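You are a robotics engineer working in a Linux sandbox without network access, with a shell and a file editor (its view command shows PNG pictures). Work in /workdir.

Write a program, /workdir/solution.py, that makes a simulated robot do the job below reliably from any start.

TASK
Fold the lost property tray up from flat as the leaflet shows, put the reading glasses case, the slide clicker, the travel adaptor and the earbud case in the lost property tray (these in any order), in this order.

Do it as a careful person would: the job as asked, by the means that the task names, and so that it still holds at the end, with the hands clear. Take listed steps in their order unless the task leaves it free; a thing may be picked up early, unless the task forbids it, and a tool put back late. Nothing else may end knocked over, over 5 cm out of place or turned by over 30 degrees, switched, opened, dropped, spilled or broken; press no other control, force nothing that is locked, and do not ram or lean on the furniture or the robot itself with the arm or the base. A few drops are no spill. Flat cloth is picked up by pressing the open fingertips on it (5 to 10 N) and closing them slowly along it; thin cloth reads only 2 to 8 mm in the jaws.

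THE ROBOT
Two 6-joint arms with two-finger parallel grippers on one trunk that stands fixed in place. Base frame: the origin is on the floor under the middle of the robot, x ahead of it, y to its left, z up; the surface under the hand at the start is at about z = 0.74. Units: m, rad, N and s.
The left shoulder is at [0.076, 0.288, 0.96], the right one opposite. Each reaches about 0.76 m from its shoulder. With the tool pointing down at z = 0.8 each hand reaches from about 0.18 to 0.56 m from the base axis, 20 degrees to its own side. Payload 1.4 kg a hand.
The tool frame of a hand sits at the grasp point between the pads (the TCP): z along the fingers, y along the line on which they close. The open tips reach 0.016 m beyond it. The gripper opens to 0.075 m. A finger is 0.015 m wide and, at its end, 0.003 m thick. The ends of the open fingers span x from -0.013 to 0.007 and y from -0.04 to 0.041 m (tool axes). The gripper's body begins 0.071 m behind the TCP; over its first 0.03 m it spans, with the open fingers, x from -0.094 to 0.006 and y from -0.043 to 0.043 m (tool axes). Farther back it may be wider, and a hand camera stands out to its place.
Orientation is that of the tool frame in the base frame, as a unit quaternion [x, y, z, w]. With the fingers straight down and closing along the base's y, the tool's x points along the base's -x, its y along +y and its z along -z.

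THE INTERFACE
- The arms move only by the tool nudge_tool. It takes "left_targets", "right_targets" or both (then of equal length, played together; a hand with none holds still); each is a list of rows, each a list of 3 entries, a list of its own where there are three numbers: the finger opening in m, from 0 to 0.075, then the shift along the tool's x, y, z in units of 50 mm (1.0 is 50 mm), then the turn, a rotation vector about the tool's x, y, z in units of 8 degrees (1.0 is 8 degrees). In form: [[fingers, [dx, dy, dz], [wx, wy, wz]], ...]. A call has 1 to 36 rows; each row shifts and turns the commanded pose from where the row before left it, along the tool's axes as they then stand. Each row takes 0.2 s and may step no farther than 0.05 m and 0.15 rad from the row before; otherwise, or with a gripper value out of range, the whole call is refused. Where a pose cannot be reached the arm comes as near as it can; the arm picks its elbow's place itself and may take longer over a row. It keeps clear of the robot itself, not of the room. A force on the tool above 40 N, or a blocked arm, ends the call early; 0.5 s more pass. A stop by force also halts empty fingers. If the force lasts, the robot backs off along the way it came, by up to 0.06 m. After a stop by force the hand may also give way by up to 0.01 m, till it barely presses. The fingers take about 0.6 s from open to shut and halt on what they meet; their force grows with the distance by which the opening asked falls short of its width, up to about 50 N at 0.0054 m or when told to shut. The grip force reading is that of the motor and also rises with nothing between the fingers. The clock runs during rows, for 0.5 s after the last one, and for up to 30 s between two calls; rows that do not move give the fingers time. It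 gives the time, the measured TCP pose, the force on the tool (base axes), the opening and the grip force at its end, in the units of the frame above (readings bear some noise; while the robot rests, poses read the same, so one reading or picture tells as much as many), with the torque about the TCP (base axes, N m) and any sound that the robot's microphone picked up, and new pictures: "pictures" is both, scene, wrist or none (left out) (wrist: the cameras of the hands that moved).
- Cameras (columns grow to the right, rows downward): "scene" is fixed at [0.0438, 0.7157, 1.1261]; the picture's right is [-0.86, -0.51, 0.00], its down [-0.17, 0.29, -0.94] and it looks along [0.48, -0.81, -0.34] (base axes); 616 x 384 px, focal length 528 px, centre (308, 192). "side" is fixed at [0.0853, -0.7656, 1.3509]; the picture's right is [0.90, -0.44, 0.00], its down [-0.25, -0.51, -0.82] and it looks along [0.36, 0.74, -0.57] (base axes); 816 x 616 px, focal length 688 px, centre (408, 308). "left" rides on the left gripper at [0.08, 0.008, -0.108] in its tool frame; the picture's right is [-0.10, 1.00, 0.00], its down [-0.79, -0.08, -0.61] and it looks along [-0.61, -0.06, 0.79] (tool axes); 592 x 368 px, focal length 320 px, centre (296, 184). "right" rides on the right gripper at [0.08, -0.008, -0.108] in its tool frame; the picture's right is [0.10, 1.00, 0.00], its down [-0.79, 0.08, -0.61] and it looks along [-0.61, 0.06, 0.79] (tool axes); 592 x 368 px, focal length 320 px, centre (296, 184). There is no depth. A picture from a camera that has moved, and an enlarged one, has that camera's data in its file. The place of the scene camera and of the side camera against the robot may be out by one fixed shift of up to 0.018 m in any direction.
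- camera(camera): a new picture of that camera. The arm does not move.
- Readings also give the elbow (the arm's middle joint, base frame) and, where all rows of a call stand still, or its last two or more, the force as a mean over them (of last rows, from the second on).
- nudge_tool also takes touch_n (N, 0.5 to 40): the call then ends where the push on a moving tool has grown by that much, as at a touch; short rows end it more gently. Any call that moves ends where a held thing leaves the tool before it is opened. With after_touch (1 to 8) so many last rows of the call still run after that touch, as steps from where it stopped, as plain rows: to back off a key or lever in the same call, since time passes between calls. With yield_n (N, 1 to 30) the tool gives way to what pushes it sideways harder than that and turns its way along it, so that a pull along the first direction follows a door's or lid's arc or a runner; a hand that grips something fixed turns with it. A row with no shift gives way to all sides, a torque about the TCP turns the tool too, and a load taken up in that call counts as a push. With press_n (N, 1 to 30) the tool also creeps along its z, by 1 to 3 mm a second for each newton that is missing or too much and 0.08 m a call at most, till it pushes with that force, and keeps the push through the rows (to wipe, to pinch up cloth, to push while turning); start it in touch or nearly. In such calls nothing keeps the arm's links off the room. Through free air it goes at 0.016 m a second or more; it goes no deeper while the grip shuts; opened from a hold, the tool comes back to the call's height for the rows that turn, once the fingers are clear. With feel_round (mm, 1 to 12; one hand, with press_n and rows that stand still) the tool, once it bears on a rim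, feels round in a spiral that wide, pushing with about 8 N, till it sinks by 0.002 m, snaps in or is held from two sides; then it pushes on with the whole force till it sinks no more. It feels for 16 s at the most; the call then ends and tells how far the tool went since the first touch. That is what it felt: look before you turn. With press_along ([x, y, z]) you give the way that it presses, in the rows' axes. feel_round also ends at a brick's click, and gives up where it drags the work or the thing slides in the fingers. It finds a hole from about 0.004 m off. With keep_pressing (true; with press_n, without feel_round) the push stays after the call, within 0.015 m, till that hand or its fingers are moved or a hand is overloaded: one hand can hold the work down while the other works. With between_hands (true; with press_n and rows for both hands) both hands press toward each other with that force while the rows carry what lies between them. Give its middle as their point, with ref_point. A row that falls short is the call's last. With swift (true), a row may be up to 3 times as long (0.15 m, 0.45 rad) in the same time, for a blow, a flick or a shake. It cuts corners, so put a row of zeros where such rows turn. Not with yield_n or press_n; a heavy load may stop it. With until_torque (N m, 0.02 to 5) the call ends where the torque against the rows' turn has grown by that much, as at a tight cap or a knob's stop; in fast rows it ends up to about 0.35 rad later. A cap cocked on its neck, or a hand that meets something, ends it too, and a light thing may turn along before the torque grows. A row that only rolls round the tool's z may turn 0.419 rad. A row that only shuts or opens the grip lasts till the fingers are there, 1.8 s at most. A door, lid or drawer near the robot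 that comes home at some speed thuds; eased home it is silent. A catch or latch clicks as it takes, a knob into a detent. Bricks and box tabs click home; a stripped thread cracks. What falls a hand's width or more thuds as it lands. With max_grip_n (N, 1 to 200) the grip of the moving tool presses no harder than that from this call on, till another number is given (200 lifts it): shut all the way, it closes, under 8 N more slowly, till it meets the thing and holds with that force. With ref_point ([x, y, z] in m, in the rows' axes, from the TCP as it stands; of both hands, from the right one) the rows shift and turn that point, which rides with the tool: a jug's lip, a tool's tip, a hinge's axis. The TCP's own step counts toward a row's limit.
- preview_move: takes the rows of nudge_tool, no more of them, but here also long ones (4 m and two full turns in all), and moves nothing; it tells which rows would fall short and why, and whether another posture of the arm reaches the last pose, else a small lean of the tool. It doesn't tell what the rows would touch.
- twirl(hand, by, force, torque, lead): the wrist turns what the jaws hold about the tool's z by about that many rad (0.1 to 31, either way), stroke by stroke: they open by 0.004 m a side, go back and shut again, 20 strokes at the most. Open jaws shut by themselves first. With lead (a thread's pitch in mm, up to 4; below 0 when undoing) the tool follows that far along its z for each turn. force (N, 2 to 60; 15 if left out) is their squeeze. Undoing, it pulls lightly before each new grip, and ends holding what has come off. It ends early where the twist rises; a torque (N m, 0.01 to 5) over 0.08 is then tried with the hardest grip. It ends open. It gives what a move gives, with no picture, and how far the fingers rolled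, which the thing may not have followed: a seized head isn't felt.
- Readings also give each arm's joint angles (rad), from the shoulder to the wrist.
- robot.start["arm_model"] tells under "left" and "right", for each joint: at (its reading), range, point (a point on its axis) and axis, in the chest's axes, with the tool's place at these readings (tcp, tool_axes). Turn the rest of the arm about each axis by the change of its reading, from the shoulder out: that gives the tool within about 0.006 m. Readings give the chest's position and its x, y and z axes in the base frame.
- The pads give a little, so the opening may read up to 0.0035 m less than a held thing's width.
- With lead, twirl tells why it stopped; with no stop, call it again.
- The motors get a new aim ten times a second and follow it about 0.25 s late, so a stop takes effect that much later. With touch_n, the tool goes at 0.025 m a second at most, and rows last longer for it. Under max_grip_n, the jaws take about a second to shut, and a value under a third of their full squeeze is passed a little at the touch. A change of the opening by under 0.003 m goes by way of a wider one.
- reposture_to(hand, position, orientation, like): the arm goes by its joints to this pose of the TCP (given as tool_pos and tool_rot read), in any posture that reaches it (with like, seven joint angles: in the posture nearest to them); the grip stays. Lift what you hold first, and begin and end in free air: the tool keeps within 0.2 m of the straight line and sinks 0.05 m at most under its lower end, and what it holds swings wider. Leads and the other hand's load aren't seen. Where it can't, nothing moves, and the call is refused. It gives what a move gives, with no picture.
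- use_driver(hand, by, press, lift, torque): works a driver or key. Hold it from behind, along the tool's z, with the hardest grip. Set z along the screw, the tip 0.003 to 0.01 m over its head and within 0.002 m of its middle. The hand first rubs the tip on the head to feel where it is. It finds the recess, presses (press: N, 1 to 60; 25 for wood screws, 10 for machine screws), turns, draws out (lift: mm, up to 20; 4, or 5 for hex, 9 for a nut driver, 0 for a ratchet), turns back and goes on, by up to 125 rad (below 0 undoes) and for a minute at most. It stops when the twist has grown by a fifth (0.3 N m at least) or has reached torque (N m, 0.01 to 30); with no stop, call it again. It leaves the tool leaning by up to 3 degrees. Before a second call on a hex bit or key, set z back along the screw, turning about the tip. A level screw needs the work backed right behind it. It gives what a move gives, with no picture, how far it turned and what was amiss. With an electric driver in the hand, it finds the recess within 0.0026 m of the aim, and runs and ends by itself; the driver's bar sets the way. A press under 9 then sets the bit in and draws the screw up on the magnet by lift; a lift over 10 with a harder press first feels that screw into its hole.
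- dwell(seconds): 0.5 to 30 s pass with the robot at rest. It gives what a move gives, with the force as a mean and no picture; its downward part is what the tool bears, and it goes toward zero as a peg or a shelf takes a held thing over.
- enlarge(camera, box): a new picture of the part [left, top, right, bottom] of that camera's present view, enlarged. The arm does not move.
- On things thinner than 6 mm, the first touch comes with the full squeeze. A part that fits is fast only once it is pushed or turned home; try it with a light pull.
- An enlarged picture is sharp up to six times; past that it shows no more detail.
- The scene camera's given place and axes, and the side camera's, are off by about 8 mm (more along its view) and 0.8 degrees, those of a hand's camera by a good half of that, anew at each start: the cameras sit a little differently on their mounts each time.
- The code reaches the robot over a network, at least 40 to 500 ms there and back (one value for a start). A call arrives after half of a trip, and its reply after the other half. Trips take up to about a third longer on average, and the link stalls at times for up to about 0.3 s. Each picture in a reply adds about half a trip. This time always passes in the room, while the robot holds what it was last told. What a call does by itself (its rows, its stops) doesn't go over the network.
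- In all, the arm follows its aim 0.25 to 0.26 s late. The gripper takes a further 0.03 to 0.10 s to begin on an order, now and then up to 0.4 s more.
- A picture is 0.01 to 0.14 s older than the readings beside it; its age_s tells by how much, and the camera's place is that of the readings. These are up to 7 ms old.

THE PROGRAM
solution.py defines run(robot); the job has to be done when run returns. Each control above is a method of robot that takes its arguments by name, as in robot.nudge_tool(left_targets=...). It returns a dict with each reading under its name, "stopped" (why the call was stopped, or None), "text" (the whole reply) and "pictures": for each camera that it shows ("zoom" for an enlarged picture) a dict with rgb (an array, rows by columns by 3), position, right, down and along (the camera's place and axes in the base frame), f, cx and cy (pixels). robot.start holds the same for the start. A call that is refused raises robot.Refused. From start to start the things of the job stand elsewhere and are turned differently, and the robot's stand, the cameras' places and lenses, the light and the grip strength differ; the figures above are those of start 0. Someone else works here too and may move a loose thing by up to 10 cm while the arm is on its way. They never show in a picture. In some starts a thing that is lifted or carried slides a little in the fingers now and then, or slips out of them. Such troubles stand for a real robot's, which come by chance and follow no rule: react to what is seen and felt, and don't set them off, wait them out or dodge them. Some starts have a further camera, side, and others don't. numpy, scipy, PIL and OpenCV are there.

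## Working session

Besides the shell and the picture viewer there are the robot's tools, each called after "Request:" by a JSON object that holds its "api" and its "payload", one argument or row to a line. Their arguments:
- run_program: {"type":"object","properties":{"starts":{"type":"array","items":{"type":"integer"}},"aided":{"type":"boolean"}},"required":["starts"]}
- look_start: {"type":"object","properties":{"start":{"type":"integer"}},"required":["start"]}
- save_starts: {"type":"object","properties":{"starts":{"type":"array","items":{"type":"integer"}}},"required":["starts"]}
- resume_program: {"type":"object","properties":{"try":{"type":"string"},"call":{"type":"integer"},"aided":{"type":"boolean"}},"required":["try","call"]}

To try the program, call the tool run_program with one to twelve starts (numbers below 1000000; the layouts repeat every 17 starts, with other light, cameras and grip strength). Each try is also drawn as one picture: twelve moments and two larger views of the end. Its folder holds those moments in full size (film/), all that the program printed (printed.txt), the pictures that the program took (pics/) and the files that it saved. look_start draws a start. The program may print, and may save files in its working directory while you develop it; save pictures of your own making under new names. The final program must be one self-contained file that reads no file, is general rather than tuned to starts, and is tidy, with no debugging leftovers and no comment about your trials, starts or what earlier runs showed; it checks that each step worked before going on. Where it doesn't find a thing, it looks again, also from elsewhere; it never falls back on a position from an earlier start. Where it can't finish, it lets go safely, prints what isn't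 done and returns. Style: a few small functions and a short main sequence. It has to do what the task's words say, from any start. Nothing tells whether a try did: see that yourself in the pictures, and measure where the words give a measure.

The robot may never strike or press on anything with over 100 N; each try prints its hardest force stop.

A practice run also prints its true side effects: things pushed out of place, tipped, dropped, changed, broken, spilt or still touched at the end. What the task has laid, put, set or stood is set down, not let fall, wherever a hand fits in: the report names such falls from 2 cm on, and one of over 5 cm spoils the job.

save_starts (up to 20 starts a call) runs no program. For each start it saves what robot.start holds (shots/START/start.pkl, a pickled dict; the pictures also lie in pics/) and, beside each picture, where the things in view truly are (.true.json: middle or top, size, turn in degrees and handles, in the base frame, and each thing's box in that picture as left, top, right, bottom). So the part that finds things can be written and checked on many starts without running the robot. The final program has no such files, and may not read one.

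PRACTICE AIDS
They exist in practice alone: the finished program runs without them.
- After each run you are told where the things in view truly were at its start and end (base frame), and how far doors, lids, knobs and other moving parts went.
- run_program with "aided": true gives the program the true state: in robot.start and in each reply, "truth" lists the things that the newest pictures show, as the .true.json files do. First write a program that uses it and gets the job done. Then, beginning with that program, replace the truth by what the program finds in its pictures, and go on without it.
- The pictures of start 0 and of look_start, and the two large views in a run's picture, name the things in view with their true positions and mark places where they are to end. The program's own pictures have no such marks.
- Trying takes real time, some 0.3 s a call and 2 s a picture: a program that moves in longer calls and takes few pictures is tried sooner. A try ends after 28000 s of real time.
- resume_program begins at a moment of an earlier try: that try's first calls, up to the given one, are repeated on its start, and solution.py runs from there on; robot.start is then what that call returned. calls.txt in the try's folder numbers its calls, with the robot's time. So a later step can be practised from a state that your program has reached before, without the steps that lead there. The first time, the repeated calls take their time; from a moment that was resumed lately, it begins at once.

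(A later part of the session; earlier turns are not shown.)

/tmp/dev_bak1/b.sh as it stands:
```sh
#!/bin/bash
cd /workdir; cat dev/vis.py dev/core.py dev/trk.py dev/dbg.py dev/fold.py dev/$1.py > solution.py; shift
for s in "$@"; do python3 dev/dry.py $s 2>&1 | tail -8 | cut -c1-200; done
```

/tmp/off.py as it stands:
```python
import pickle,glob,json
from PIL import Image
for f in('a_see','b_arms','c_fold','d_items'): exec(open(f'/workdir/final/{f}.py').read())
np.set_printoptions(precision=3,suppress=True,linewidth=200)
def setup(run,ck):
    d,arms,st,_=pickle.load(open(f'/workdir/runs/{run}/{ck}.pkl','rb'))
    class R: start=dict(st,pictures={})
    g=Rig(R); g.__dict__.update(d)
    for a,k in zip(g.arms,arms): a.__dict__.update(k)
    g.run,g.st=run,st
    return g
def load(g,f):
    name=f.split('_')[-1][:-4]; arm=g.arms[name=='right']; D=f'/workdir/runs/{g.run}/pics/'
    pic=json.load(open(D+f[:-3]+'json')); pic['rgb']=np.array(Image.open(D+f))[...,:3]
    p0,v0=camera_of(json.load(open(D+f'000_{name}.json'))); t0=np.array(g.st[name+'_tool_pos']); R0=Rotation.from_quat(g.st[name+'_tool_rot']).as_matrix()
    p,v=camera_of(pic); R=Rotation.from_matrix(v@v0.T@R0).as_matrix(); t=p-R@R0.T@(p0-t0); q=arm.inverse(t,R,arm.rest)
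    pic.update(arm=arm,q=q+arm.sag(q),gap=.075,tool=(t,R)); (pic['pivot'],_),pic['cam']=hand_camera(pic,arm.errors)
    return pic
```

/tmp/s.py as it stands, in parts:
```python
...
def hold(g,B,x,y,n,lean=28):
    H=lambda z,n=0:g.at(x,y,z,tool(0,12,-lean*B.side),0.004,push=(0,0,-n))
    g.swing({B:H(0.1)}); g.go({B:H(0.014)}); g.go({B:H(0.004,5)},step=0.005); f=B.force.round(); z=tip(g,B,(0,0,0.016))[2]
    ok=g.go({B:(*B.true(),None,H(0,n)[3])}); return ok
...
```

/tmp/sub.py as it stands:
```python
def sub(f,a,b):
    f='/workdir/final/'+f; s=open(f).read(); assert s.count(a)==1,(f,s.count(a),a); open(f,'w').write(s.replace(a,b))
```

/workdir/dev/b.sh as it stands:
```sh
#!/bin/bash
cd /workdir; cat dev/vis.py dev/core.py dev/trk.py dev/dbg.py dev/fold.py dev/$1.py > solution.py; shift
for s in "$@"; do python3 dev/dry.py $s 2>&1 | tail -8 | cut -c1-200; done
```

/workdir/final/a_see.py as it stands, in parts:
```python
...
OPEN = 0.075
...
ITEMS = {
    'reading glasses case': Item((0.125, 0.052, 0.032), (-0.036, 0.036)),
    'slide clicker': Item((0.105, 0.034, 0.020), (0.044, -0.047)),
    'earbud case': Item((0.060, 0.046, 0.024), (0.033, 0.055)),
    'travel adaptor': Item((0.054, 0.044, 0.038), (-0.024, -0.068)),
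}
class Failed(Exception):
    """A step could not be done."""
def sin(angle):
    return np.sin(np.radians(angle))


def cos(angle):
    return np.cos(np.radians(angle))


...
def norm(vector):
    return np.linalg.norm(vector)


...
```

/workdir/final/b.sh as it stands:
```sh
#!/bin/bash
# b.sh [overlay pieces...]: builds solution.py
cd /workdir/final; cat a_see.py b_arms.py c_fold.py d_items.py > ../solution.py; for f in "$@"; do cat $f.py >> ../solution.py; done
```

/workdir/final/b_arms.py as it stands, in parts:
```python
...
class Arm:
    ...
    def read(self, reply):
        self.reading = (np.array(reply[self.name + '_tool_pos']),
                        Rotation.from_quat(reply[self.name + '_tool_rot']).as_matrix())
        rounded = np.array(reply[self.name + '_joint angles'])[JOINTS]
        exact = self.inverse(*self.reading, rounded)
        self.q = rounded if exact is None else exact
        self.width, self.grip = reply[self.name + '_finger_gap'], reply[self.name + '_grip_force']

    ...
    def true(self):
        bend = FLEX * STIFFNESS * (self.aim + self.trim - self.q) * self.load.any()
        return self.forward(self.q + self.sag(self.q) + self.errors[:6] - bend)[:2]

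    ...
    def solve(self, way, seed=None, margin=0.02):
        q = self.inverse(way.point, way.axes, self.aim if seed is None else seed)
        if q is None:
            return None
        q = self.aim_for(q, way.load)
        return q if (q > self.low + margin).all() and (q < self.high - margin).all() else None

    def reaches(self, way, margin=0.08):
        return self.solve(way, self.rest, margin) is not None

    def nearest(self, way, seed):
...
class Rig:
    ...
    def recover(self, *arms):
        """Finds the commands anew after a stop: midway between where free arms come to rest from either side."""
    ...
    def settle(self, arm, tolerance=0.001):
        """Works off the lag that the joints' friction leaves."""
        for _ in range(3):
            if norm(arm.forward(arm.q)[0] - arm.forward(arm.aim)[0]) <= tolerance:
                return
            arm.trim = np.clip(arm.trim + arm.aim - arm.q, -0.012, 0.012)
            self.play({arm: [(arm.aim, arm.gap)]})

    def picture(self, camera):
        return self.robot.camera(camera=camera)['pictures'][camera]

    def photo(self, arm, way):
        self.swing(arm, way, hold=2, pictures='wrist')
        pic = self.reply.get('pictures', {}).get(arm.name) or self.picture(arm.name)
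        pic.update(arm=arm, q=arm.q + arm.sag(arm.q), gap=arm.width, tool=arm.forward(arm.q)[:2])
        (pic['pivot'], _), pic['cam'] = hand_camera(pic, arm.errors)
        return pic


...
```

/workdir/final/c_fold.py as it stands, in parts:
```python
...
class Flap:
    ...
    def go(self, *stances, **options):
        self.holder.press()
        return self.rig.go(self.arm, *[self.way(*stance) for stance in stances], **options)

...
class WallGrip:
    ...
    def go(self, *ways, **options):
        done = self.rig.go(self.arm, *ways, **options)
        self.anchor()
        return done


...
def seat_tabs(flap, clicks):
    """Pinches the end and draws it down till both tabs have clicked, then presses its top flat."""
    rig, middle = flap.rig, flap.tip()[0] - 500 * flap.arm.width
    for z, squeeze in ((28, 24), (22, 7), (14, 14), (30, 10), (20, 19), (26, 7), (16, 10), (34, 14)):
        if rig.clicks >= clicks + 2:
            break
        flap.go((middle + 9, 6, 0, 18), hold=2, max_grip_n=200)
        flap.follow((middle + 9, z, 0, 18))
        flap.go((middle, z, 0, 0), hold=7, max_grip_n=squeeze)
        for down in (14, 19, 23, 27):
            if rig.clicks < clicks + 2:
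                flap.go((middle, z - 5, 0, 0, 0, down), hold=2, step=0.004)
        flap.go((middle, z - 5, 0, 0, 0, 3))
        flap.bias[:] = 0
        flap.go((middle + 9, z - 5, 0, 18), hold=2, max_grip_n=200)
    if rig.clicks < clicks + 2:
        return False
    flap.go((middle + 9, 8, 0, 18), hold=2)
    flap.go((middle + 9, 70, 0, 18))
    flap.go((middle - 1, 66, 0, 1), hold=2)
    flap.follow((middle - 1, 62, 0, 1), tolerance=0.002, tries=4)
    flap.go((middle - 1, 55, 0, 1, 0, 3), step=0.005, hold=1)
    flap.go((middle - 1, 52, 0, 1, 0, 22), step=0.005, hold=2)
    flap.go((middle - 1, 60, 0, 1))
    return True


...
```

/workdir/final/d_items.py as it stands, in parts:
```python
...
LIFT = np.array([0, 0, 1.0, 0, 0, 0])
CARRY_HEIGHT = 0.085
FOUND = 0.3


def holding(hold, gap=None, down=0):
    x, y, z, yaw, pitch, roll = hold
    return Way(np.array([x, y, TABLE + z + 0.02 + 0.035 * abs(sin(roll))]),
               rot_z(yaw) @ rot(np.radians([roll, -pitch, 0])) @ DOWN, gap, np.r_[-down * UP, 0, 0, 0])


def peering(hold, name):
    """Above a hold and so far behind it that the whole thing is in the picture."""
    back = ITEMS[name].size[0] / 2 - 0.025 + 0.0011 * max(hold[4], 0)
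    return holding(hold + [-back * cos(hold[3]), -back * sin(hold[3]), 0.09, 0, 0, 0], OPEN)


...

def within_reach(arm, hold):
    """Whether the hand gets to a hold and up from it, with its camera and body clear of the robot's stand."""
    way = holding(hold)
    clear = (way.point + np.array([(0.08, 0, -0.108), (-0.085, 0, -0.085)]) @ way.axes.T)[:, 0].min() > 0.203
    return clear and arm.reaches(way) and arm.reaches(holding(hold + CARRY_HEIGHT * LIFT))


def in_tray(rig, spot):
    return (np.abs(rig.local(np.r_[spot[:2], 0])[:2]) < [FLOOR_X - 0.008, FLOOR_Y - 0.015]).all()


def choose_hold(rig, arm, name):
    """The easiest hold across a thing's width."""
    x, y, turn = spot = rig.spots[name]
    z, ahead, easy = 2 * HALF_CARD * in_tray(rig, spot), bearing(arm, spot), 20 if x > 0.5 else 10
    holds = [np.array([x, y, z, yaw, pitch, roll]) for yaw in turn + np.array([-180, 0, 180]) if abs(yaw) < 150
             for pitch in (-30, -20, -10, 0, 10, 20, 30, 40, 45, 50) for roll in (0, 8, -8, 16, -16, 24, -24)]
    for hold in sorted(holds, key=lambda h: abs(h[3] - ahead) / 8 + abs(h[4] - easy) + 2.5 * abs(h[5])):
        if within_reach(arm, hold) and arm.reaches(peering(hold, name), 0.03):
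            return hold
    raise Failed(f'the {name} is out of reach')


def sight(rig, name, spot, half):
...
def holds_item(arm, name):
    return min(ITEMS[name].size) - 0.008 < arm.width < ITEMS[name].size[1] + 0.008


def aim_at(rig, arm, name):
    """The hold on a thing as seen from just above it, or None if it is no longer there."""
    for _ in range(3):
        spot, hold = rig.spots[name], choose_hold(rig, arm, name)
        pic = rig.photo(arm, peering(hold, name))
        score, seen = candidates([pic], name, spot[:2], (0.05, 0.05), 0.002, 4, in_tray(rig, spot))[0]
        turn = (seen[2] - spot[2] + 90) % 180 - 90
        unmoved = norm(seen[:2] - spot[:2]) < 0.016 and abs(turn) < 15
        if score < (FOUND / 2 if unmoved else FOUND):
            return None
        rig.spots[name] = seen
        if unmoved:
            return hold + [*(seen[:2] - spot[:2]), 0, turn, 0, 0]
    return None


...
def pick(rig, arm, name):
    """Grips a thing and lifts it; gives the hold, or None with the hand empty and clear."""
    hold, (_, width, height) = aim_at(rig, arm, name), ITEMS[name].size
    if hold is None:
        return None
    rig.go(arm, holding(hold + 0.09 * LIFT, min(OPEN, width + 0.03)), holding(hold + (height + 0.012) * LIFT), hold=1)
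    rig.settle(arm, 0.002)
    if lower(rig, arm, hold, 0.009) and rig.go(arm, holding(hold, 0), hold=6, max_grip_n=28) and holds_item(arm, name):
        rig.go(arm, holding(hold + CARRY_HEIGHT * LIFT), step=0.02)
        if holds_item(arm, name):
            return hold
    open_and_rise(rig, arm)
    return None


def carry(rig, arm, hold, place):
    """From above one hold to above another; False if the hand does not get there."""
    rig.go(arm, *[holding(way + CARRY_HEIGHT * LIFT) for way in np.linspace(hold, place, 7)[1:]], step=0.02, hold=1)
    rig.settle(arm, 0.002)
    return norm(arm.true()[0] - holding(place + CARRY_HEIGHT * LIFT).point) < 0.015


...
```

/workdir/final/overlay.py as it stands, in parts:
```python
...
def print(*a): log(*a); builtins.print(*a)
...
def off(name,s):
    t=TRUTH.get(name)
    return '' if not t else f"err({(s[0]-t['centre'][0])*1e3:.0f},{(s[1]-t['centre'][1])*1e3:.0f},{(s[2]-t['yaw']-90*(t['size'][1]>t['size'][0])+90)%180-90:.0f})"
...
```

```bash
cd /workdir/final; for s in 68 70 71 76 77 78 79 80 81 82 83; do echo "== $s"; awk '/CKPT fold_ears/{f=1} f{print} /CKPT fold_ends/{getline; print; exit}' ../runs/109_start$s/log.txt | cut -c1-130 | grep -v CKPT | tail -n +2; done; ./b.sh overlay verbose; sed -n '1291p;1309p;1317p;1320p;1344p' ../solution.py
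```

```text
== 68
  STOP 314 the held thing left the tool; the commanded p  squeeze_end:1317<lock_end:1357<fold_end:1376<fold_ends:1386
  SOUND click, click seat_tabs:1337<lock_end:1357<fold_end:1376<fold_ends:1386
seat True 2 call 333
  STOP 380 the held thing left the tool; the commanded p  roll_inner_wall:1309<lock_end:1357<fold_end:1376<fold_ends:1
  STOP 382 the held thing left the tool; the commanded p  squeeze_end:1317<lock_end:1357<fold_end:1376<fold_ends:1386
  SOUND click, click seat_tabs:1337<lock_end:1357<fold_end:1376<fold_ends:1386
seat True 2 call 410
F=86 N=86 eFL=90 eFR=90 eNL=90 eNR=90 iL=93 iR=87 oL=89 oR=90 tL=86 tR=92 |-1,7,1
== 70
  STOP 309 the force on the tool passed its limit at 40   raise_end:1291<fold_end:1375<fold_ends:1386
  STOP 327 the held thing left the tool; the commanded p  squeeze_end:1317<lock_end:1357<fold_end:1376<fold_ends:1386
  STOP 330 the force on the tool passed its limit at 40   squeeze_end:1320<lock_end:1357<fold_end:1376<fold_ends:1386
  SOUND click, click seat_tabs:1338<lock_end:1357<fold_end:1376<fold_ends:1386
seat True 2 call 350
  SOUND click, click seat_tabs:1338<lock_end:1357<fold_end:1376<fold_ends:1386
seat True 2 call 415
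F=87 N=86 eFL=90 eFR=90 eNL=90 eNR=90 iL=90 iR=94 oL=89 oR=90 tL=89 tR=85 |-9,-5,-1
== 71
  SOUND click, click seat_tabs:1337<lock_end:1357<fold_end:1376<fold_ends:1386
seat True 2 call 317
  SOUND click, click seat_tabs:1334<lock_end:1357<fold_end:1376<fold_ends:1386
seat True 2 call 377
F=90 N=90 eFL=90 eFR=90 eNL=90 eNR=90 iL=89 iR=85 oL=90 oR=90 tL=90 tR=94 |-0,3,1
== 76
  STOP 322 the held thing left the tool; the commanded p  squeeze_end:1317<lock_end:1357<fold_end:1376<fold_ends:1386
  SOUND click, click squeeze_end:1320<lock_end:1357<fold_end:1376<fold_ends:1386
seat True 2 call 333
  STOP 381 the held thing left the tool; the commanded p  squeeze_end:1317<lock_end:1357<fold_end:1376<fold_ends:1386
  SOUND click, click seat_tabs:1334<lock_end:1357<fold_end:1376<fold_ends:1386
seat True 2 call 399
F=86 N=86 eFL=90 eFR=90 eNL=90 eNR=90 iL=92 iR=86 oL=89 oR=90 tL=88 tR=93 |4,1,-1
== 77
  STOP 270 the held thing left the tool; the commanded p  squeeze_end:1317<lock_end:1357<fold_end:1376<fold_ends:1386
  SOUND click, click seat_tabs:1337<lock_end:1357<fold_end:1376<fold_ends:1386
seat True 2 call 298
  miss 0.07 look:880<fold_end:1369<fold_en
  STOP 343 the held thing left the tool; the commanded p  roll_inner_wall:1309<lock_end:1357<fold_end:1376<fold_ends:1
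  SOUND click, click seat_tabs:1337<lock_end:1357<fold_end:1376<fold_ends:1386
seat True 2 call 372
F=88 N=90 eFL=90 eFR=90 eNL=90 eNR=90 iL=93 iR=86 oL=90 oR=90 tL=86 tR=93 |2,-4,1
== 78
  STOP 315 the held thing left the tool; the commanded p  roll_inner_wall:1309<lock_end:1357<fold_end:1376<fold_ends:1
  STOP 316 the held thing left the tool; the commanded p  press:901<squeeze_end:1317<lock_end:1357<fold_end:1376<fold_
  STOP 317 the held thing left the tool; the commanded p  squeeze_end:1317<lock_end:1357<fold_end:1376<fold_ends:1386
  SOUND click, click seat_tabs:1337<lock_end:1357<fold_end:1376<fold_ends:1386
seat True 2 call 337
  miss 0.08 look:880<fold_end:1369<fold_en
  STOP 369 the force on the tool passed its limit at 40   raise_end:1291<fold_end:1375<fold_ends:1386
  STOP 387 the held thing left the tool; the commanded p  squeeze_end:1317<lock_end:1357<fold_end:1376<fold_ends:1386
  SOUND click, click seat_tabs:1337<lock_end:1357<fold_end:1376<fold_ends:1386
seat True 2 call 406
F=87 N=87 eFL=90 eFR=90 eNL=90 eNR=90 iL=96 iR=90 oL=90 oR=89 tL=84 tR=89 |-15,-0,2
== 79
  STOP 326 the held thing left the tool; the commanded p  squeeze_end:1317<lock_end:1357<fold_end:1376<fold_ends:1386
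  SOUND click, click seat_tabs:1337<lock_end:1357<fold_end:1376<fold_ends:1386
  STOP 339 the force on the tool passed its limit at 40   seat_tabs:1344<lock_end:1357<fold_end:1376<fold_ends:1386
seat True 2 call 348
  STOP 349 the force on the tool passed its limit at 40   withdraw:1016<lock_end:1358<fold_end:1376<fold_ends:1386
  STOP 394 the held thing left the tool; the commanded p  squeeze_end:1317<lock_end:1357<fold_end:1376<fold_ends:1386
  SOUND click, click seat_tabs:1337<lock_end:1357<fold_end:1376<fold_ends:1386
seat True 2 call 414
F=89 N=86 eFL=90 eFR=90 eNL=90 eNR=90 iL=103 iR=91 oL=90 oR=89 tL=76 tR=88 |-3,-7,-2
== 80
  STOP 323 the held thing left the tool; the commanded p  squeeze_end:1317<lock_end:1357<fold_end:1376<fold_ends:1386
  STOP 324 the held thing left the tool; the commanded p  press:901<squeeze_end:1317<lock_end:1357<fold_end:1376<fold_
  SOUND click, click seat_tabs:1337<lock_end:1357<fold_end:1376<fold_ends:1386
seat True 2 call 345
  SOUND click, click squeeze_end:1317<lock_end:1357<fold_end:1376<fold_ends:1386
  STOP 392 the held thing left the tool; the commanded p  squeeze_end:1317<lock_end:1357<fold_end:1376<fold_ends:1386
seat True 2 call 403
F=88 N=90 eFL=90 eFR=90 eNL=90 eNR=90 iL=90 iR=85 oL=90 oR=90 tL=90 tR=94 |2,-2,-1
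== 81
  STOP 278 the held thing left the tool; the commanded p  squeeze_end:1317<lock_end:1357<fold_end:1376<fold_ends:1386
  SOUND click, click seat_tabs:1337<lock_end:1357<fold_end:1376<fold_ends:1386
seat True 2 call 297
  STOP 345 the held thing left the tool; the commanded p  squeeze_end:1317<lock_end:1357<fold_end:1376<fold_ends:1386
  SOUND click, click seat_tabs:1337<lock_end:1357<fold_end:1376<fold_ends:1386
seat True 2 call 372
F=88 N=86 eFL=90 eFR=90 eNL=90 eNR=90 iL=96 iR=87 oL=90 oR=90 tL=84 tR=93 |-8,3,2
== 82
  STOP 311 the held thing left the tool; the commanded p  squeeze_end:1317<lock_end:1357<fold_end:1376<fold_ends:1386
  STOP 316 the force on the tool passed its limit at 40   seat_tabs:1333<lock_end:1357<fold_end:1376<fold_ends:1386
  SOUND click, click seat_tabs:1337<lock_end:1357<fold_end:1376<fold_ends:1386
seat True 2 call 342
  STOP 389 the held thing left the tool; the commanded p  roll_inner_wall:1309<lock_end:1357<fold_end:1376<fold_ends:1
  STOP 391 the held thing left the tool; the commanded p  squeeze_end:1317<lock_end:1357<fold_end:1376<fold_ends:1386
  SOUND click, click seat_tabs:1337<lock_end:1357<fold_end:1376<fold_ends:1386
seat True 2 call 418
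F=87 N=87 eFL=90 eFR=90 eNL=90 eNR=90 iL=97 iR=91 oL=90 oR=89 tL=83 tR=88 |-1,-10,-1
== 83
  SOUND click, click seat_tabs:1337<lock_end:1357<fold_end:1376<fold_ends:1386
seat True 2 call 313
  STOP 359 the held thing left the tool; the commanded p  squeeze_end:1317<lock_end:1357<fold_end:1376<fold_ends:1386
  SOUND click, click seat_tabs:1337<lock_end:1357<fold_end:1376<fold_ends:1386
seat True 2 call 378
F=91 N=91 eFL=90 eFR=90 eNL=90 eNR=90 iL=89 iR=90 oL=90 oR=90 tL=90 tR=89 |7,2,1
    flap.go((57, 0, 42, 36, 5, 4), (57, 0, 42, 36, 6, 2), step=0.01, hold=1)
    flap.go(inner(-33, 3, 0, 5, 37), hold=2, step=0.01)
        if flap.go(*[(3, 3, 0, gap, 0, 3, 0.25) for gap in gaps], hold=1):
        if flap.go((3, 3, 0, 0, 0, 3, 0.1), hold=5):
    flap.go((middle + 9, 70, 0, 18))
```

```bash
cd /workdir/runs; for s in 68 70 71 76 77 78 79 80 81 82 83; do echo "== $s"; awk '/CKPT clear_way/{f=1} f{print} /CKPT fold_ears/{exit}' 109_start$s/log.txt | cut -c1-60 | grep -v "CKPT" | sed 's/|.*//' | tr '\n' ';'; echo; done
```

```text
== 68
drag [ 0.4  -0.04  0.  ];lever 1 x=0.407; look N,F [10, -1] N=12 ;lever -1 x=0.406; look N,F [15, 12] F=14 N=16 ;drag [ 0.39 -0.04  0.  ];wall 1 15 x=0.391 F=14 N=16 ;wall 1 41 x=0.389 F=39 N=16 ;wall 1 82 x=0.385 F=81 N=16 ;drag [ 0.41  -0.038  0.   ];wall -1 22 x=0.413 F=81 N=16 ;wall -1 34 x=0.412 F=81 N=30 ;wall -1 82 x=0.410 F=81 N=81 ;F=81 N=81 eFL=-6 eFR=-6 ;
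== 70
drag [0.4   0.026 0.   ];drag [0.4   0.032 0.   ];drag [0.4   0.031 0.   ];lever 1 x=0.394; look N,F [10, -1] N=12 ;lever -1 x=0.394; look N,F [14, 13] F=18 N=17 ;wall 1 17 x=0.393 F=18 N=17 ;wall 1 43 x=0.393 F=42 N=17 ;wall 1 82 x=0.394 F=81 N=17 ;drag [0.41  0.026 0.   ];wall -1 22 x=0.412 F=81 N=17 ;wall -1 35 x=0.411 F=81 N=31 ;wall -1 81 x=0.411 F=81 N=80 ;F=81 N=80 eFL=-10 eFR=-10 ;
== 71
drag [ 0.4   -0.023  0.   ];lever 1 x=0.395; look N,F [10, -1] N=12 ;lever -1 x=0.395; look N,F [14, 14] F=17 N=16 ;wall 1 18 x=0.395 F=17 N=16 ;wall 1 42 x=0.396 F=41 N=16 ;wall 1 82 x=0.398 F=81 N=16 ;wall -1 23 x=0.397 F=81 N=16 ;drag [ 0.41 -0.02  0.  ];wall -1 33 x=0.407 F=81 N=31 ;wall -1 82 x=0.402 F=81 N=81 ;F=81 N=81 eFL=-11 eFR=-11 ;
== 76
drag [ 0.4   -0.038  0.   ];lever 1 x=0.403; look N,F [9, -1] N=12 ;lever -1 x=0.403; look N,F [15, 15] F=18 N=17 ;drag [ 0.39  -0.039  0.   ];wall 1 19 x=0.391 F=18 N=17 ;wall 1 43 x=0.391 F=42 N=17 ;wall 1 83 x=0.396 F=82 N=17 ;drag [ 0.41  -0.034  0.   ];wall -1 23 x=0.413 F=82 N=17 ;wall -1 35 x=0.413 F=82 N=32 ;wall -1 81 x=0.407 F=82 N=82 ;F=82 N=82 eFL=-11 eFR=-11 ;
== 77
drag [0.4  0.04 0.  ];lever 1 x=0.397; look N,F [10, -2] N=12 ;lever -1 x=0.397; look N,F [14, 12] F=16 N=17 ;wall 1 16 x=0.400 F=16 N=17 ;wall 1 41 x=0.400 F=40 N=17 ;wall 1 83 x=0.407 F=82 N=16 ;wall -1 17 x=0.405 F=82 N=16 ;wall -1 31 x=0.405 F=82 N=30 ;wall -1 83 x=0.399 F=82 N=81 ;F=82 N=81 eFL=-10 eFR=-10 ;
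== 78
drag [ 0.4  -0.04  0.  ];lever 1 x=0.405; look N,F [10, -1] N=12 ;lever -1 x=0.403; look N,F [16, 12] F=17 N=16 ;drag [ 0.39 -0.04  0.  ];wall 1 18 x=0.393 F=17 N=16 ;wall 1 42 x=0.392 F=40 N=16 ;wall 1 83 x=0.394 F=82 N=16 ;drag [ 0.41  -0.037  0.   ];wall -1 17 x=0.406 F=82 N=16 ;wall -1 32 x=0.405 F=82 N=31 ;wall -1 83 x=0.402 F=82 N=81 ;F=82 N=81 eFL=-9 eFR=-9 ;
== 79
drag [0.4   0.016 0.   ];drag [0.4   0.012 0.   ];lever 1 x=0.403; look N,F [8, -1] N=10 ;lever 1 x=0.403; look N,F [11, -1] N=13 ;lever -1 x=0.403; look N,F [16, 15] F=18 N=18 ;drag [0.39  0.015 0.   ];wall 1 19 x=0.388 F=18 N=18 ;wall 1 44 x=0.388 F=42 N=18 ;wall 1 82 x=0.387 F=81 N=18 ;drag [0.41 0.01 0.  ];wall -1 22 x=0.409 F=81 N=18 ;wall -1 36 x=0.409 F=81 N=34 ;wall -1 79 x=0.413 F=81 N=79 ;F=81 N=79 eFL=-8 eFR=-8 ;
== 80
drag [ 0.423 -0.04   0.   ];  STOP 80 the arm was blocked (hand on something outsid  lev;lever 1 x=0.427; look N,F [5, 0] N=7 ;lever 1 x=0.428; look N,F [13, 0] N=15 ;lever -1 x=0.427; look N,F [21, 16] F=17 N=21 ;drag [ 0.39 -0.04  0.  ];wall 1 19 x=0.396 F=17 N=21 ;wall 1 44 x=0.395 F=43 N=21 ;wall 1 82 x=0.395 F=81 N=21 ;drag [ 0.42  -0.032  0.   ];wall -1 22 x=0.417 F=81 N=21 ;wall -1 36 x=0.417 F=81 N=34 ;wall -1 80 x=0.410 F=81 N=79 ;F=81 N=79 eFL=-8 eFR=-8 ;
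== 81
drag [ 0.4  -0.04  0.  ];lever 1 x=0.402; look N,F [10, -1] N=12 ;lever -1 x=0.403; look N,F [16, 13] F=18 N=16 ;wall 1 18 x=0.401 F=18 N=16 ;wall 1 42 x=0.400 F=42 N=16 ;wall 1 82 x=0.405 F=81 N=16 ;wall -1 18 x=0.402 F=81 N=16 ;wall -1 32 x=0.401 F=81 N=32 ;wall -1 83 x=0.397 F=81 N=81 ;F=81 N=81 eFL=-12 eFR=-11 ;
== 82
drag [ 0.4  -0.04  0.  ];lever 1 x=0.399; look N,F [9, -1] N=12 ;lever -1 x=0.400; look N,F [14, 13] F=17 N=17 ;drag [ 0.39 -0.04  0.  ];wall 1 21 x=0.389 F=17 N=17 ;wall 1 43 x=0.385 F=41 N=17 ;wall 1 82 x=0.389 F=81 N=17 ;drag [ 0.41  -0.036  0.   ];wall -1 18 x=0.408 F=81 N=17 ;wall -1 30 x=0.407 F=81 N=29 ;wall -1 83 x=0.397 F=81 N=82 ;F=81 N=82 eFL=-9 eFR=-8 ;
== 83
drag [ 0.415 -0.04   0.   ];lever 1 x=0.422; look N,F [12, -1] N=12 ;lever -1 x=0.420; look N,F [16, 14] F=17 N=17 ;drag [ 0.39 -0.04  0.  ];wall 1 18 x=0.398 F=17 N=17 ;wall 1 42 x=0.397 F=41 N=17 ;wall 1 82 x=0.396 F=81 N=17 ;drag [ 0.412 -0.04   0.   ];wall -1 18 x=0.414 F=81 N=17 ;wall -1 34 x=0.413 F=81 N=32 ;wall -1 83 x=0.406 F=81 N=82 ;F=81 N=82 eFL=-8 eFR=-8 ;
```

```bash
cd /workdir/final; cat > /tmp/e1.py <<'E'
exec(open('/tmp/sub.py').read())
C='/workdir/final/c_fold.py'; D='/workdir/final/d_items.py'
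sub(C,'''    flap.go((middle + 9, 8, 0, 18), hold=2)
    flap.go((middle + 9, 70, 0, 18))
    flap.go((middle - 1, 66, 0, 1), hold=2)
''','''    flap.go((middle + 18, 12, 0, 36), hold=2)
    flap.go((middle + 18, 78, 0, 36))
    rig.recover(flap.arm)
    flap.go((middle + 18, 78, 0, 36), (middle - 1, 72, 0, 1), hold=2)
''')
sub(D,'''def within_reach(arm, hold):''','''def above(arm, hold):
    """A hold raised to carrying height, and drawn in where the arm is near its full stretch."""
    outward = hold[:2] - arm.pivots[1][:2]
    return hold + np.r_[-np.clip(norm(outward) - 0.52, 0, 0.045) * outward / norm(outward), CARRY_HEIGHT, 0, 0, 0]


def within_reach(arm, hold):''')
sub(D,'arm.reaches(holding(hold + CARRY_HEIGHT * LIFT))','arm.reaches(holding(above(arm, hold)))')
sub(D,"    return min(ITEMS[name].size) - 0.008 < arm.width","    return arm.grip > 6 and min(ITEMS[name].size) - 0.008 < arm.width")
sub(D,"holding(hold + 0.09 * LIFT, min(OPEN, width + 0.03))","holding(above(arm, hold), min(OPEN, width + 0.03))")
sub(D,"        rig.go(arm, holding(hold + CARRY_HEIGHT * LIFT), step=0.02)\n","        rig.go(arm, holding(above(arm, hold)), step=0.02, hold=1)\n")
E
python3 /tmp/e1.py; cat > /tmp/c78.py <<'E'
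exec(open('/tmp/off.py').read())
g=setup('109_start78','fold_ends')
for a,(x,y,t) in ((g.arms[0],(0.669,0.291,78)),(g.arms[0],(0.656,0.287,79)),(g.arms[1],(0.686,-0.332,42)),(g.arms[1],(0.70,-0.335,42))):
  print(x,y,t)
  for roll in (0,8,16,20,24):
    row=[]
    for p in (10,20,30,40,45,50):
        h=np.array([x,y,0,t,p,-roll]); q=a.solve(holding(h),a.rest,0.08); q2=a.solve(holding(above(a,h)),a.rest,0.08); q3=a.solve(peering(h,'reading glasses case' if a.side>0 else 'slide clicker'),a.rest,0.03)
        row.append('/'.join('  - ' if k is None else f'{k[2]:.2f}' for k in (q,q2,q3)))
    print(roll,*row,sep='  ')
E
python3 /tmp/c78.py
```

```text
0.669 0.291 78Traceback (most recent call last):
  File "/tmp/e1.py", line 3, in <module>
    sub(C,'''    flap.go((middle + 9, 8, 0, 18), hold=2)
    ~~~^^^^^^^^^^^^^^^^^^^^^^^^^^^^^^^^^^^^^^^^^^^^^^^^^
        flap.go((middle + 9, 70, 0, 18))
        ^^^^^^^^^^^^^^^^^^^^^^^^^^^^^^^^
    ...<4 lines>...
        flap.go((middle + 18, 78, 0, 36), (middle - 1, 72, 0, 1), hold=2)
        ^^^^^^^^^^^^^^^^^^^^^^^^^^^^^^^^^^^^^^^^^^^^^^^^^^^^^^^^^^^^^^^^^
    ''')
    ^^^^
  File "<string>", line 2, in sub
FileNotFoundError: [Errno 2] No such file or directory: '/workdir/final//workdir/final/c_fold.py'
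Traceback (most recent call last):
  File "/tmp/c78.py", line 8, in <module>
    h=np.array([x,y,0,t,p,-roll]); q=a.solve(holding(h),a.rest,0.08); q2=a.solve(holding(above(a,h)),a.rest,0.08); q3=a.solve(peering(h,'reading glasses case' if a.side>0 else 'slide clicker'),a.rest,0.03)
                                                                                         ^^^^^
NameError: name 'above' is not defined
```

```bash
cd /workdir/final; sed -i "s#C='/workdir/final/c_fold.py'; D='/workdir/final/d_items.py'#C='c_fold.py'; D='d_items.py'#" /tmp/e1.py; python3 /tmp/e1.py; python3 /tmp/c78.py
```

```text
0.669 0.291 78
0    - /  - /  -     - /  - /  -     - /  - /  -     - /  - /  -     - /  - /  -     - /  - /  - 
8    - /  - /  -     - /  - /  -     - /0.45/  -     - /0.58/  -     - /0.62/  -     - /0.64/  - 
16    - /0.80/  -     - /0.91/  -   0.55/0.99/  -   0.65/1.05/  -   0.67/1.07/  -   0.69/1.09/  - 
20  0.55/0.99/  -   0.73/1.08/0.54  0.83/1.15/0.61  0.89/1.20/0.59  0.91/1.22/0.55  0.93/1.24/0.47
24  0.82/1.14/0.73  0.94/1.22/0.83  1.01/1.28/0.87  1.06/1.33/0.86  1.08/1.35/0.84  1.09/1.37/0.81
0.656 0.287 79
0    - /  - /  -     - /  - /  -     - /  - /  -     - /  - /  -     - /  - /  -     - /  - /  - 
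8    - /0.36/  -     - /0.59/  -     - /0.69/  -     - /0.75/  -     - /0.76/  -     - /0.77/  - 
16  0.48/0.96/  -   0.66/1.04/  -   0.76/1.09/0.29  0.80/1.13/  -   0.81/1.15/  -   0.82/1.16/  - 
20  0.79/1.11/0.66  0.90/1.18/0.74  0.96/1.24/0.75  1.00/1.28/0.71  1.01/1.29/0.66  1.02/1.30/0.58
24  0.98/1.25/0.89  1.07/1.31/0.95  1.12/1.36/0.97  1.16/1.40/0.94  1.17/1.42/0.91  1.17/1.43/0.87
0.686 -0.332 42
0    - /  - /  -     - /  - /  -     - /  - /  -     - /0.89/0.81  0.56/1.05/0.99  0.79/1.17/1.14
8    - /  - /  -     - /  - /  -     - /0.82/0.71  0.77/1.14/1.10  0.94/1.26/1.24  1.06/1.36/1.35
16    - /  - /  -     - /0.70/0.45  0.69/1.08/1.02  1.04/1.32/1.31  1.15/1.43/1.43  1.25/1.52/1.53
20    - /  - /  -     - /0.86/0.71  0.85/1.18/1.13  1.13/1.40/1.40  1.24/1.50/1.51  1.32/1.58/1.60
24    - /0.46/  -   0.49/0.98/0.87  0.97/1.26/1.23  1.22/1.47/1.48  1.31/1.56/1.58  1.39/1.64/1.67
0.7 -0.335 42
0    - /  - /  -     - /  - /  -     - /  - /  -     - /0.69/0.56    - /0.89/0.83  0.51/1.04/1.00
8    - /  - /  -     - /  - /  -     - /0.59/0.30  0.48/1.01/0.96  0.75/1.14/1.12  0.91/1.26/1.25
16    - /  - /  -     - /0.27/  -     - /0.93/0.86  0.88/1.22/1.20  1.02/1.33/1.33  1.13/1.42/1.43
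20    - /  - /  -     - /0.65/0.35  0.62/1.05/1.00  1.00/1.30/1.30  1.12/1.40/1.41  1.21/1.49/1.51
24    - /  - /  -     - /0.82/0.67  0.79/1.15/1.11  1.09/1.38/1.38  1.20/1.47/1.49  1.28/1.56/1.59
```

```bash
cd /workdir/final; cat > /tmp/e2.py <<'E'
exec(open('/tmp/sub.py').read())
D='d_items.py'
s=open('/workdir/final/d_items.py').read()
a=s.index('def peering('); b=s.index('def in_tray(')
s=s[:a]+'''def above(arm, hold):
    """A hold raised to carrying height, and drawn in where the arm is near its full stretch."""
    outward = hold[:2] - arm.pivots[1][:2]
    return hold + np.r_[-np.clip(norm(outward) - 0.555, 0, 0.04) * outward / norm(outward), CARRY_HEIGHT, 0, 0, 0]


def peering(arm, hold, name):
    """Above a hold and so far behind it that the whole thing is in the picture."""
    back = ITEMS[name].size[0] / 2 - 0.025 + 0.0011 * max(hold[4], 0)
    return holding(above(arm, hold) + [-back * cos(hold[3]), -back * sin(hold[3]), 0.005, 0, 0, 0], OPEN)


def bearing(arm, spot):
    return np.degrees(np.arctan2(*(spot[:2] - arm.pivots[1][:2])[::-1]))


def within_reach(arm, hold, bend=0):
    """Whether the hand gets to a hold and up from it, with its camera and body clear of the robot's stand."""
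    way = holding(hold)
    clear = (way.point + np.array([(0.08, 0, -0.108), (-0.085, 0, -0.085)]) @ way.axes.T)[:, 0].min() > 0.203
    return clear and arm.reaches(way, bend=bend) and arm.reaches(holding(above(arm, hold)), bend=bend)


'''+s[b:]
a=s.index('    holds = [np.array([x, y, z, yaw'); b=s.index("    raise Failed(f'the {name} is out of reach')")
s=s[:a]+'''    holds = [np.array([x, y, z, yaw, pitch, roll]) for yaw in turn + np.array([-180, 0, 180]) if abs(yaw) < 150
             for pitch in (-40, -35, *range(-30, 50, 10), 45, 50) for roll in (0, 8, -8, 16, -16, 20, -20, 24, -24)]
    holds.sort(key=lambda hold: abs(hold[3] - ahead) / 8 + abs(hold[4] - easy) + 2.5 * abs(hold[5]))
    for bend in (0.6, 0):
        for hold in holds:
            if within_reach(arm, hold, bend) and arm.reaches(peering(arm, hold, name), 0.03, bend):
                return hold
'''+s[b:]
s=s.replace("rig.photo(arm, peering(hold, name))","rig.photo(arm, peering(arm, hold, name))")
open('/workdir/final/d_items.py','w').write(s)
sub('b_arms.py','''    def reaches(self, way, margin=0.08):
        return self.solve(way, self.rest, margin) is not None
''','''    def reaches(self, way, margin=0.08, bend=0):
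        """Whether a pose leaves every joint a margin, and the elbow bent by so much."""
        q = self.solve(way, self.rest, margin)
        return q is not None and q[2] > bend
''')
sub(D,'''    rig.go(arm, *[holding(way + CARRY_HEIGHT * LIFT) for way in np.linspace(hold, place, 7)[1:]], step=0.02, hold=1)
    rig.settle(arm, 0.002)
    return norm(arm.true()[0] - holding(place + CARRY_HEIGHT * LIFT).point) < 0.015
''','''    ways = [holding(way) for way in np.linspace(above(arm, hold), place + CARRY_HEIGHT * LIFT, 7)[1:]]
    if not rig.go(arm, *ways, step=0.02, hold=1) and arm.grip > FIRM:
        rig.recover(arm)
        rig.go(arm, ways[-1], step=0.02, hold=1)
    rig.settle(arm, 0.002)
    return norm(arm.true()[0] - ways[-1].point) < 0.015
''')
sub(D,"arm.grip > 6 and","arm.grip > FIRM and")
sub(D,"FOUND = 0.3\n","FOUND = 0.3              # the least likeness of a thing in a picture\nFIRM = 6                 # the least grip force on a held thing, N\n")
E
python3 /tmp/e2.py; for n in "0 1 2 3" "4 5 6 7" "8 9 10 11" "12 13 14 15 16"; do python3 dry.py 015 $n > /tmp/dry_${n%% *}.txt 2>&1 & done; wait; cat /tmp/dry_0.txt /tmp/dry_4.txt /tmp/dry_8.txt /tmp/dry_12.txt; nproc
```

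```text
0 145 (0.148, 'photo<survey') rea(-31,20,0)>0.39,0.40 ear(-13,10,0)>0.45,0.31 rea(20,10,0) sli(42,50,0)>0.52,-0.42 sli(-16,20,0) ear(3,10,0) tra(41,10,0)
1 130 (0.154, 'carry<set_down<stow<fill_tray') rea(74,10,0)>0.38,0.38 sli(-1,10,0)>0.51,-0.40 rea(17,10,0) sli(-15,20,0) ear(-43,20,0) tra(29,10,0)
2 116 (0.164, 'photo<survey') ear(49,-10,0)>0.31,0.48 rea(36,10,0) sli(33,20,0) ear(38,10,0) tra(34,10,0)
3 116 (0.175, 'photo<survey') sli(24,10,0)>0.44,-0.44 rea(63,20,0) sli(-22,10,0) ear(-68,10,0) tra(-43,10,0)
4 116 (0.192, 'carry<set_down<stow<fill_tray') rea(36,10,0)>0.42,0.39 rea(16,10,0) sli(30,10,0) ear(23,0,0) tra(-12,10,0)
5 144 (0.168, 'carry<set_down<stow<fill_tray') NOVIEW survey sli(-58,20,0)>0.39,-0.42 ear(-16,10,0)>0.36,0.41 tra(81,10,0)>0.51,-0.37 rea(-23,10,0) sli(-23,10,0) ear(22,10,0) tra(-11,20,0)
6 102 (0.148, 'photo<survey') rea(20,20,0) sli(85,20,-8) ear(48,10,0) tra(3,10,0)
7 117 (0.151, 'photo<survey') rea(0,20,0) sli(47,10,0) ear(-16,-30,0)>0.34,0.36 ear(16,10,0) tra(-52,10,0)
8 130 (0.157, 'carry<set_down<stow<fill_tray') sli(7,20,0)>0.40,-0.41 tra(-31,10,0)>0.33,-0.49 rea(57,10,0) sli(-21,10,0) ear(34,10,0) tra(-38,10,0)
9 102 (0.13, 'photo<survey') rea(55,10,0) sli(2,10,0) ear(92,10,0) tra(71,20,0)
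10 130 (0.136, 'photo<survey') sli(-42,10,0)>0.48,-0.46 ear(51,10,0)>0.38,0.38 rea(79,20,-16) sli(-22,10,0) ear(17,10,0) tra(-68,10,0)
11 118 (0.198, 'photo<survey') rea(95,10,0) sli(-106,10,0) ear(58,-20,0)>0.38,0.38 ear(17,10,0) tra(-69,10,0)
12 117 (0.169, 'carry<set_down<stow<fill_tray') tra(-59,10,0)>0.49,-0.39 rea(38,20,0) sli(-103,10,0) ear(-34,10,0) tra(-10,10,0)
13 116 (0.166, 'carry<set_down<stow<fill_tray') tra(19,10,0)>0.33,-0.38 rea(18,20,0) sli(-13,10,0) ear(41,20,0) tra(-20,10,0)
14 131 (0.154, 'carry<set_down<stow<fill_tray') rea(-48,10,0)>0.38,0.38 rea(17,10,0) sli(-37,-10,0) ear(-8,-30,0)>0.34,0.36 ear(16,10,0) tra(4,10,0)
15 117 (0.156, 'carry<set_down<stow<fill_tray') rea(26,30,0)>0.41,0.43 rea(20,10,0) sli(26,20,0) ear(50,10,0) tra(16,10,0)
16 116 (0.16, 'photo<survey') rea(99,10,0)>0.39,0.43 rea(23,10,0) sli(14,20,0) ear(82,10,0) tra(-39,10,0)
2
```

```bash
cd /workdir/final; ./b.sh overlay verbose; python3 -c "import ast;ast.parse(open('../solution.py').read())"; awk 'length>120' a_see.py b_arms.py c_fold.py d_items.py
```

```text
(no output)
```

Request:
{"api": "run_program", "payload": {
  "starts": [73,78,82,75,69,72,74,84,85,90,95,99],
  "aided": true
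}}

```text
start 73: the program ran to its end; ended at 1003 s after 556 calls; force stops 1, the hardest at 43 N; side effects: none; picture: runs/112_start73/film.png
truly, at the start (base frame, m): lost property tray middle [0.52, -0.026, 0.741], turned -111.0 degrees; reading glasses case middle [0.489, 0.335, 0.756], turned -113.0 degrees; lost property tray inside top [0.524, -0.028, 0.743], turned -111.0 degrees; slide clicker middle [0.529, -0.332, 0.75], turned 32.0 degrees; travel adaptor middle [0.383, -0.288, 0.759], turned -9.0 degrees; earbud case middle [0.363, 0.217, 0.752], turned -16.0 degrees; lost property tray right front ear middle [0.37, -0.135, 0.741], turned to 0.0 degrees (shut 90.0, open 0.0); lost property tray right inner wall middle [0.447, -0.222, 0.741], turned to 0.0 degrees (shut 90.0, open 0.0); lost property tray right wall top middle [0.457, -0.195, 0.741], turned to 0.0 degrees (shut 90.0, open 0.0); lost property tray right outer wall middle [0.467, -0.167, 0.741], turned to 0.0 degrees (shut 90.0, open 0.0); lost property tray front wall middle [0.423, 0.01, 0.741], turned to 0.0 degrees (shut 90.0, open 0.0); lost property tray left front ear middle [0.479, 0.154, 0.741], turned to 0.0 degrees (shut 90.0, open 0.0); lost property tray right back ear middle [0.561, -0.206, 0.741], turned to 0.0 degrees (shut 90.0, open 0.0); lost property tray left outer wall middle [0.573, 0.114, 0.741], turned to 0.0 degrees (shut 90.0, open 0.0); lost property tray back wall middle [0.617, -0.062, 0.741], turned to 0.0 degrees (shut 90.0, open 0.0); lost property tray left wall top middle [0.583, 0.142, 0.741], turned to 0.0 degrees (shut 90.0, open 0.0)
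truly, at the end (base frame, m): lost property tray middle [0.411, -0.026, 0.741], turned -87.0 degrees; reading glasses case middle [0.372, 0.008, 0.759], turned -178.0 degrees; lost property tray inside top [0.415, -0.026, 0.743], turned -87.0 degrees; slide clicker middle [0.452, -0.075, 0.753], turned -177.0 degrees; travel adaptor middle [0.387, -0.102, 0.762], turned 3.0 degrees; earbud case middle [0.437, 0.033, 0.755], turned -87.0 degrees; lost property tray right front ear middle [0.374, -0.149, 0.769], turned to 89.6 degrees (shut 90.0, open 0.0); lost property tray right wall top middle [0.418, -0.146, 0.794], turned to 93.9 degrees (shut 90.0, open 0.0); lost property tray right outer wall middle [0.418, -0.15, 0.768], turned to 89.5 degrees (shut 90.0, open 0.0); lost property tray right inner wall middle [0.418, -0.142, 0.768], turned to 85.3 degrees (shut 90.0, open 0.0); lost property tray left front ear middle [0.36, 0.091, 0.769], turned to 89.6 degrees (shut 90.0, open 0.0); lost property tray left wall top middle [0.404, 0.094, 0.795], turned to 87.7 degrees (shut 90.0, open 0.0); lost property tray right back ear middle [0.462, -0.144, 0.769], turned to 89.6 degrees (shut 90.0, open 0.0); lost property tray left outer wall middle [0.403, 0.097, 0.768], turned to 89.4 degrees (shut 90.0, open 0.0); lost property tray left inner wall middle [0.404, 0.09, 0.769], turned to 91.5 degrees (shut 90.0, open 0.0); lost property tray front wall middle [0.333, -0.031, 0.768], turned to 86.1 degrees (shut 90.0, open 0.0)
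truly, parts that move: lost property tray right front ear turns from 90 (shut) to 0 (open) degrees: 0 at the start, -3.9 to 151.3 on the way, 89.6 at the end; lost property tray right inner wall turns from 90 (shut) to 0 (open) degrees: 0 at the start, 0 to 106.8 on the way, 85.3 at the end; lost property tray right wall top turns from 90 (shut) to 0 (open) degrees: 0 at the start, -0.2 to 105.8 on the way, 93.9 at the end; lost property tray right outer wall turns from 90 (shut) to 0 (open) degrees: 0 at the start, -0.1 to 90.5 on the way, 89.5 at the end; lost property tray front wall turns from 90 (shut) to 0 (open) degrees: 0 at the start, 0 to 136.5 on the way, 86.1 at the end; lost property tray left front ear turns from 90 (shut) to 0 (open) degrees: 0 at the start, -3.9 to 152.5 on the way, 89.6 at the end; lost property tray right back ear turns from 90 (shut) to 0 (open) degrees: 0 at the start, -20.7 to 150.5 on the way, 89.6 at the end; lost property tray left outer wall turns from 90 (shut) to 0 (open) degrees: 0 at the start, 0 to 90.5 on the way, 89.4 at the end
The tray is folded and the four things are in it.

start 78: the program ran to its end; ended at 807 s after 415 calls; force stops 0; side effects: none; picture: runs/112_start78/film.png
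truly, at the start (base frame, m): lost property tray middle [0.409, -0.129, 0.741], turned -96.0 degrees; reading glasses case middle [0.656, 0.287, 0.756], turned 169.0 degrees; lost property tray inside top [0.413, -0.13, 0.743], turned -96.0 degrees; slide clicker middle [0.437, -0.422, 0.75], turned -132.0 degrees; travel adaptor middle [0.338, -0.477, 0.759], turned -158.0 degrees; earbud case middle [0.414, 0.218, 0.752], turned -129.0 degrees; lost property tray left front ear middle [0.324, 0.035, 0.741], turned to 0.0 degrees (shut 90.0, open 0.0); lost property tray left outer wall middle [0.425, 0.02, 0.741], turned to 0.0 degrees (shut 90.0, open 0.0); lost property tray left wall top middle [0.428, 0.049, 0.741], turned to 0.0 degrees (shut 90.0, open 0.0); lost property tray front wall middle [0.307, -0.119, 0.741], turned to 0.0 degrees (shut 90.0, open 0.0); lost property tray left inner wall middle [0.431, 0.079, 0.741], turned to 0.0 degrees (shut 90.0, open 0.0); lost property tray left back ear middle [0.527, 0.014, 0.741], turned to 0.0 degrees (shut 90.0, open 0.0); lost property tray right inner wall middle [0.388, -0.338, 0.741], turned to 0.0 degrees (shut 90.0, open 0.0); lost property tray right front ear middle [0.292, -0.272, 0.741], turned to 0.0 degrees (shut 90.0, open 0.0); lost property tray right wall top middle [0.391, -0.308, 0.741], turned to 0.0 degrees (shut 90.0, open 0.0); lost property tray back wall middle [0.512, -0.14, 0.741], turned to 0.0 degrees (shut 90.0, open 0.0)
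truly, at the end (base frame, m): lost property tray middle [0.383, 0.008, 0.741], turned -87.0 degrees; reading glasses case middle [0.656, 0.287, 0.756], turned 169.0 degrees; lost property tray inside top [0.387, 0.008, 0.743], turned -87.0 degrees; slide clicker middle [0.437, -0.422, 0.75], turned -132.0 degrees; travel adaptor middle [0.338, -0.477, 0.759], turned -158.0 degrees; earbud case middle [0.361, 0.379, 0.752], turned -159.0 degrees; lost property tray right inner wall middle [0.391, -0.144, 0.81], turned to 11.0 degrees (shut 90.0, open 0.0); lost property tray left wall top middle [0.376, 0.128, 0.795], turned to 90.3 degrees (shut 90.0, open 0.0); lost property tray right wall top middle [0.392, -0.152, 0.782], turned to 53.0 degrees (shut 90.0, open 0.0); lost property tray left front ear middle [0.332, 0.125, 0.768], turned to 89.6 degrees (shut 90.0, open 0.0); lost property tray right front ear middle [0.346, -0.118, 0.768], turned to 84.4 degrees (shut 90.0, open 0.0); lost property tray left outer wall middle [0.375, 0.131, 0.768], turned to 89.4 degrees (shut 90.0, open 0.0); lost property tray left inner wall middle [0.376, 0.124, 0.768], turned to 89.0 degrees (shut 90.0, open 0.0); lost property tray right outer wall middle [0.391, -0.134, 0.76], turned to 44.5 degrees (shut 90.0, open 0.0); lost property tray left back ear middle [0.419, 0.13, 0.768], turned to 89.6 degrees (shut 90.0, open 0.0); lost property tray right back ear middle [0.433, -0.112, 0.768], turned to 84.4 degrees (shut 90.0, open 0.0)
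truly, parts that move: lost property tray left front ear turns from 90 (shut) to 0 (open) degrees: 0 at the start, -5.1 to 151.3 on the way, 89.6 at the end; lost property tray left outer wall turns from 90 (shut) to 0 (open) degrees: 0 at the start, 0 to 91.6 on the way, 89.4 at the end; lost property tray left wall top turns from 90 (shut) to 0 (open) degrees: 0 at the start, -0.2 to 102.8 on the way, 90.3 at the end; lost property tray front wall turns from 90 (shut) to 0 (open) degrees: 0 at the start, 0 to 137.1 on the way, 87.3 at the end; lost property tray left inner wall turns from 90 (shut) to 0 (open) degrees: 0 at the start, -0.4 to 101 on the way, 89 at the end; lost property tray left back ear turns from 90 (shut) to 0 (open) degrees: 0 at the start, -19.9 to 150.9 on the way, 89.6 at the end; lost property tray right inner wall turns from 90 (shut) to 0 (open) degrees: 0 at the start, 0 to 20.7 on the way, 11 at the end; lost property tray right front ear turns from 90 (shut) to 0 (open) degrees: 0 at the start, -5.1 to 151.8 on the way, 84.4 at the end
Stopped: the tabs of an end wall do not click. Not done: fold the end walls up and lock them; put the things in the tray

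start 82: the program ran to its end; ended at 953 s after 507 calls; force stops 0; side effects: none; picture: runs/112_start82/film.png
truly, at the start (base frame, m): lost property tray middle [0.35, -0.085, 0.741], turned -92.0 degrees; reading glasses case middle [0.427, 0.281, 0.756], turned 42.0 degrees; lost property tray inside top [0.354, -0.085, 0.743], turned -92.0 degrees; slide clicker middle [0.255, -0.422, 0.75], turned -127.0 degrees; travel adaptor middle [0.33, -0.525, 0.759], turned -86.0 degrees; earbud case middle [0.221, 0.335, 0.752], turned 172.0 degrees; lost property tray right front ear middle [0.243, -0.236, 0.741], turned to 0.0 degrees (shut 90.0, open 0.0); lost property tray right outer wall middle [0.345, -0.235, 0.741], turned to 0.0 degrees (shut 90.0, open 0.0); lost property tray front wall middle [0.247, -0.081, 0.741], turned to 0.0 degrees (shut 90.0, open 0.0); lost property tray right wall top middle [0.344, -0.265, 0.741], turned to 0.0 degrees (shut 90.0, open 0.0); lost property tray right inner wall middle [0.343, -0.294, 0.741], turned to 0.0 degrees (shut 90.0, open 0.0); lost property tray right back ear middle [0.446, -0.243, 0.741], turned to 0.0 degrees (shut 90.0, open 0.0); lost property tray back wall middle [0.453, -0.089, 0.741], turned to 0.0 degrees (shut 90.0, open 0.0); lost property tray left inner wall middle [0.358, 0.124, 0.741], turned to 0.0 degrees (shut 90.0, open 0.0); lost property tray left front ear middle [0.254, 0.073, 0.741], turned to 0.0 degrees (shut 90.0, open 0.0); lost property tray left outer wall middle [0.356, 0.065, 0.741], turned to 0.0 degrees (shut 90.0, open 0.0)
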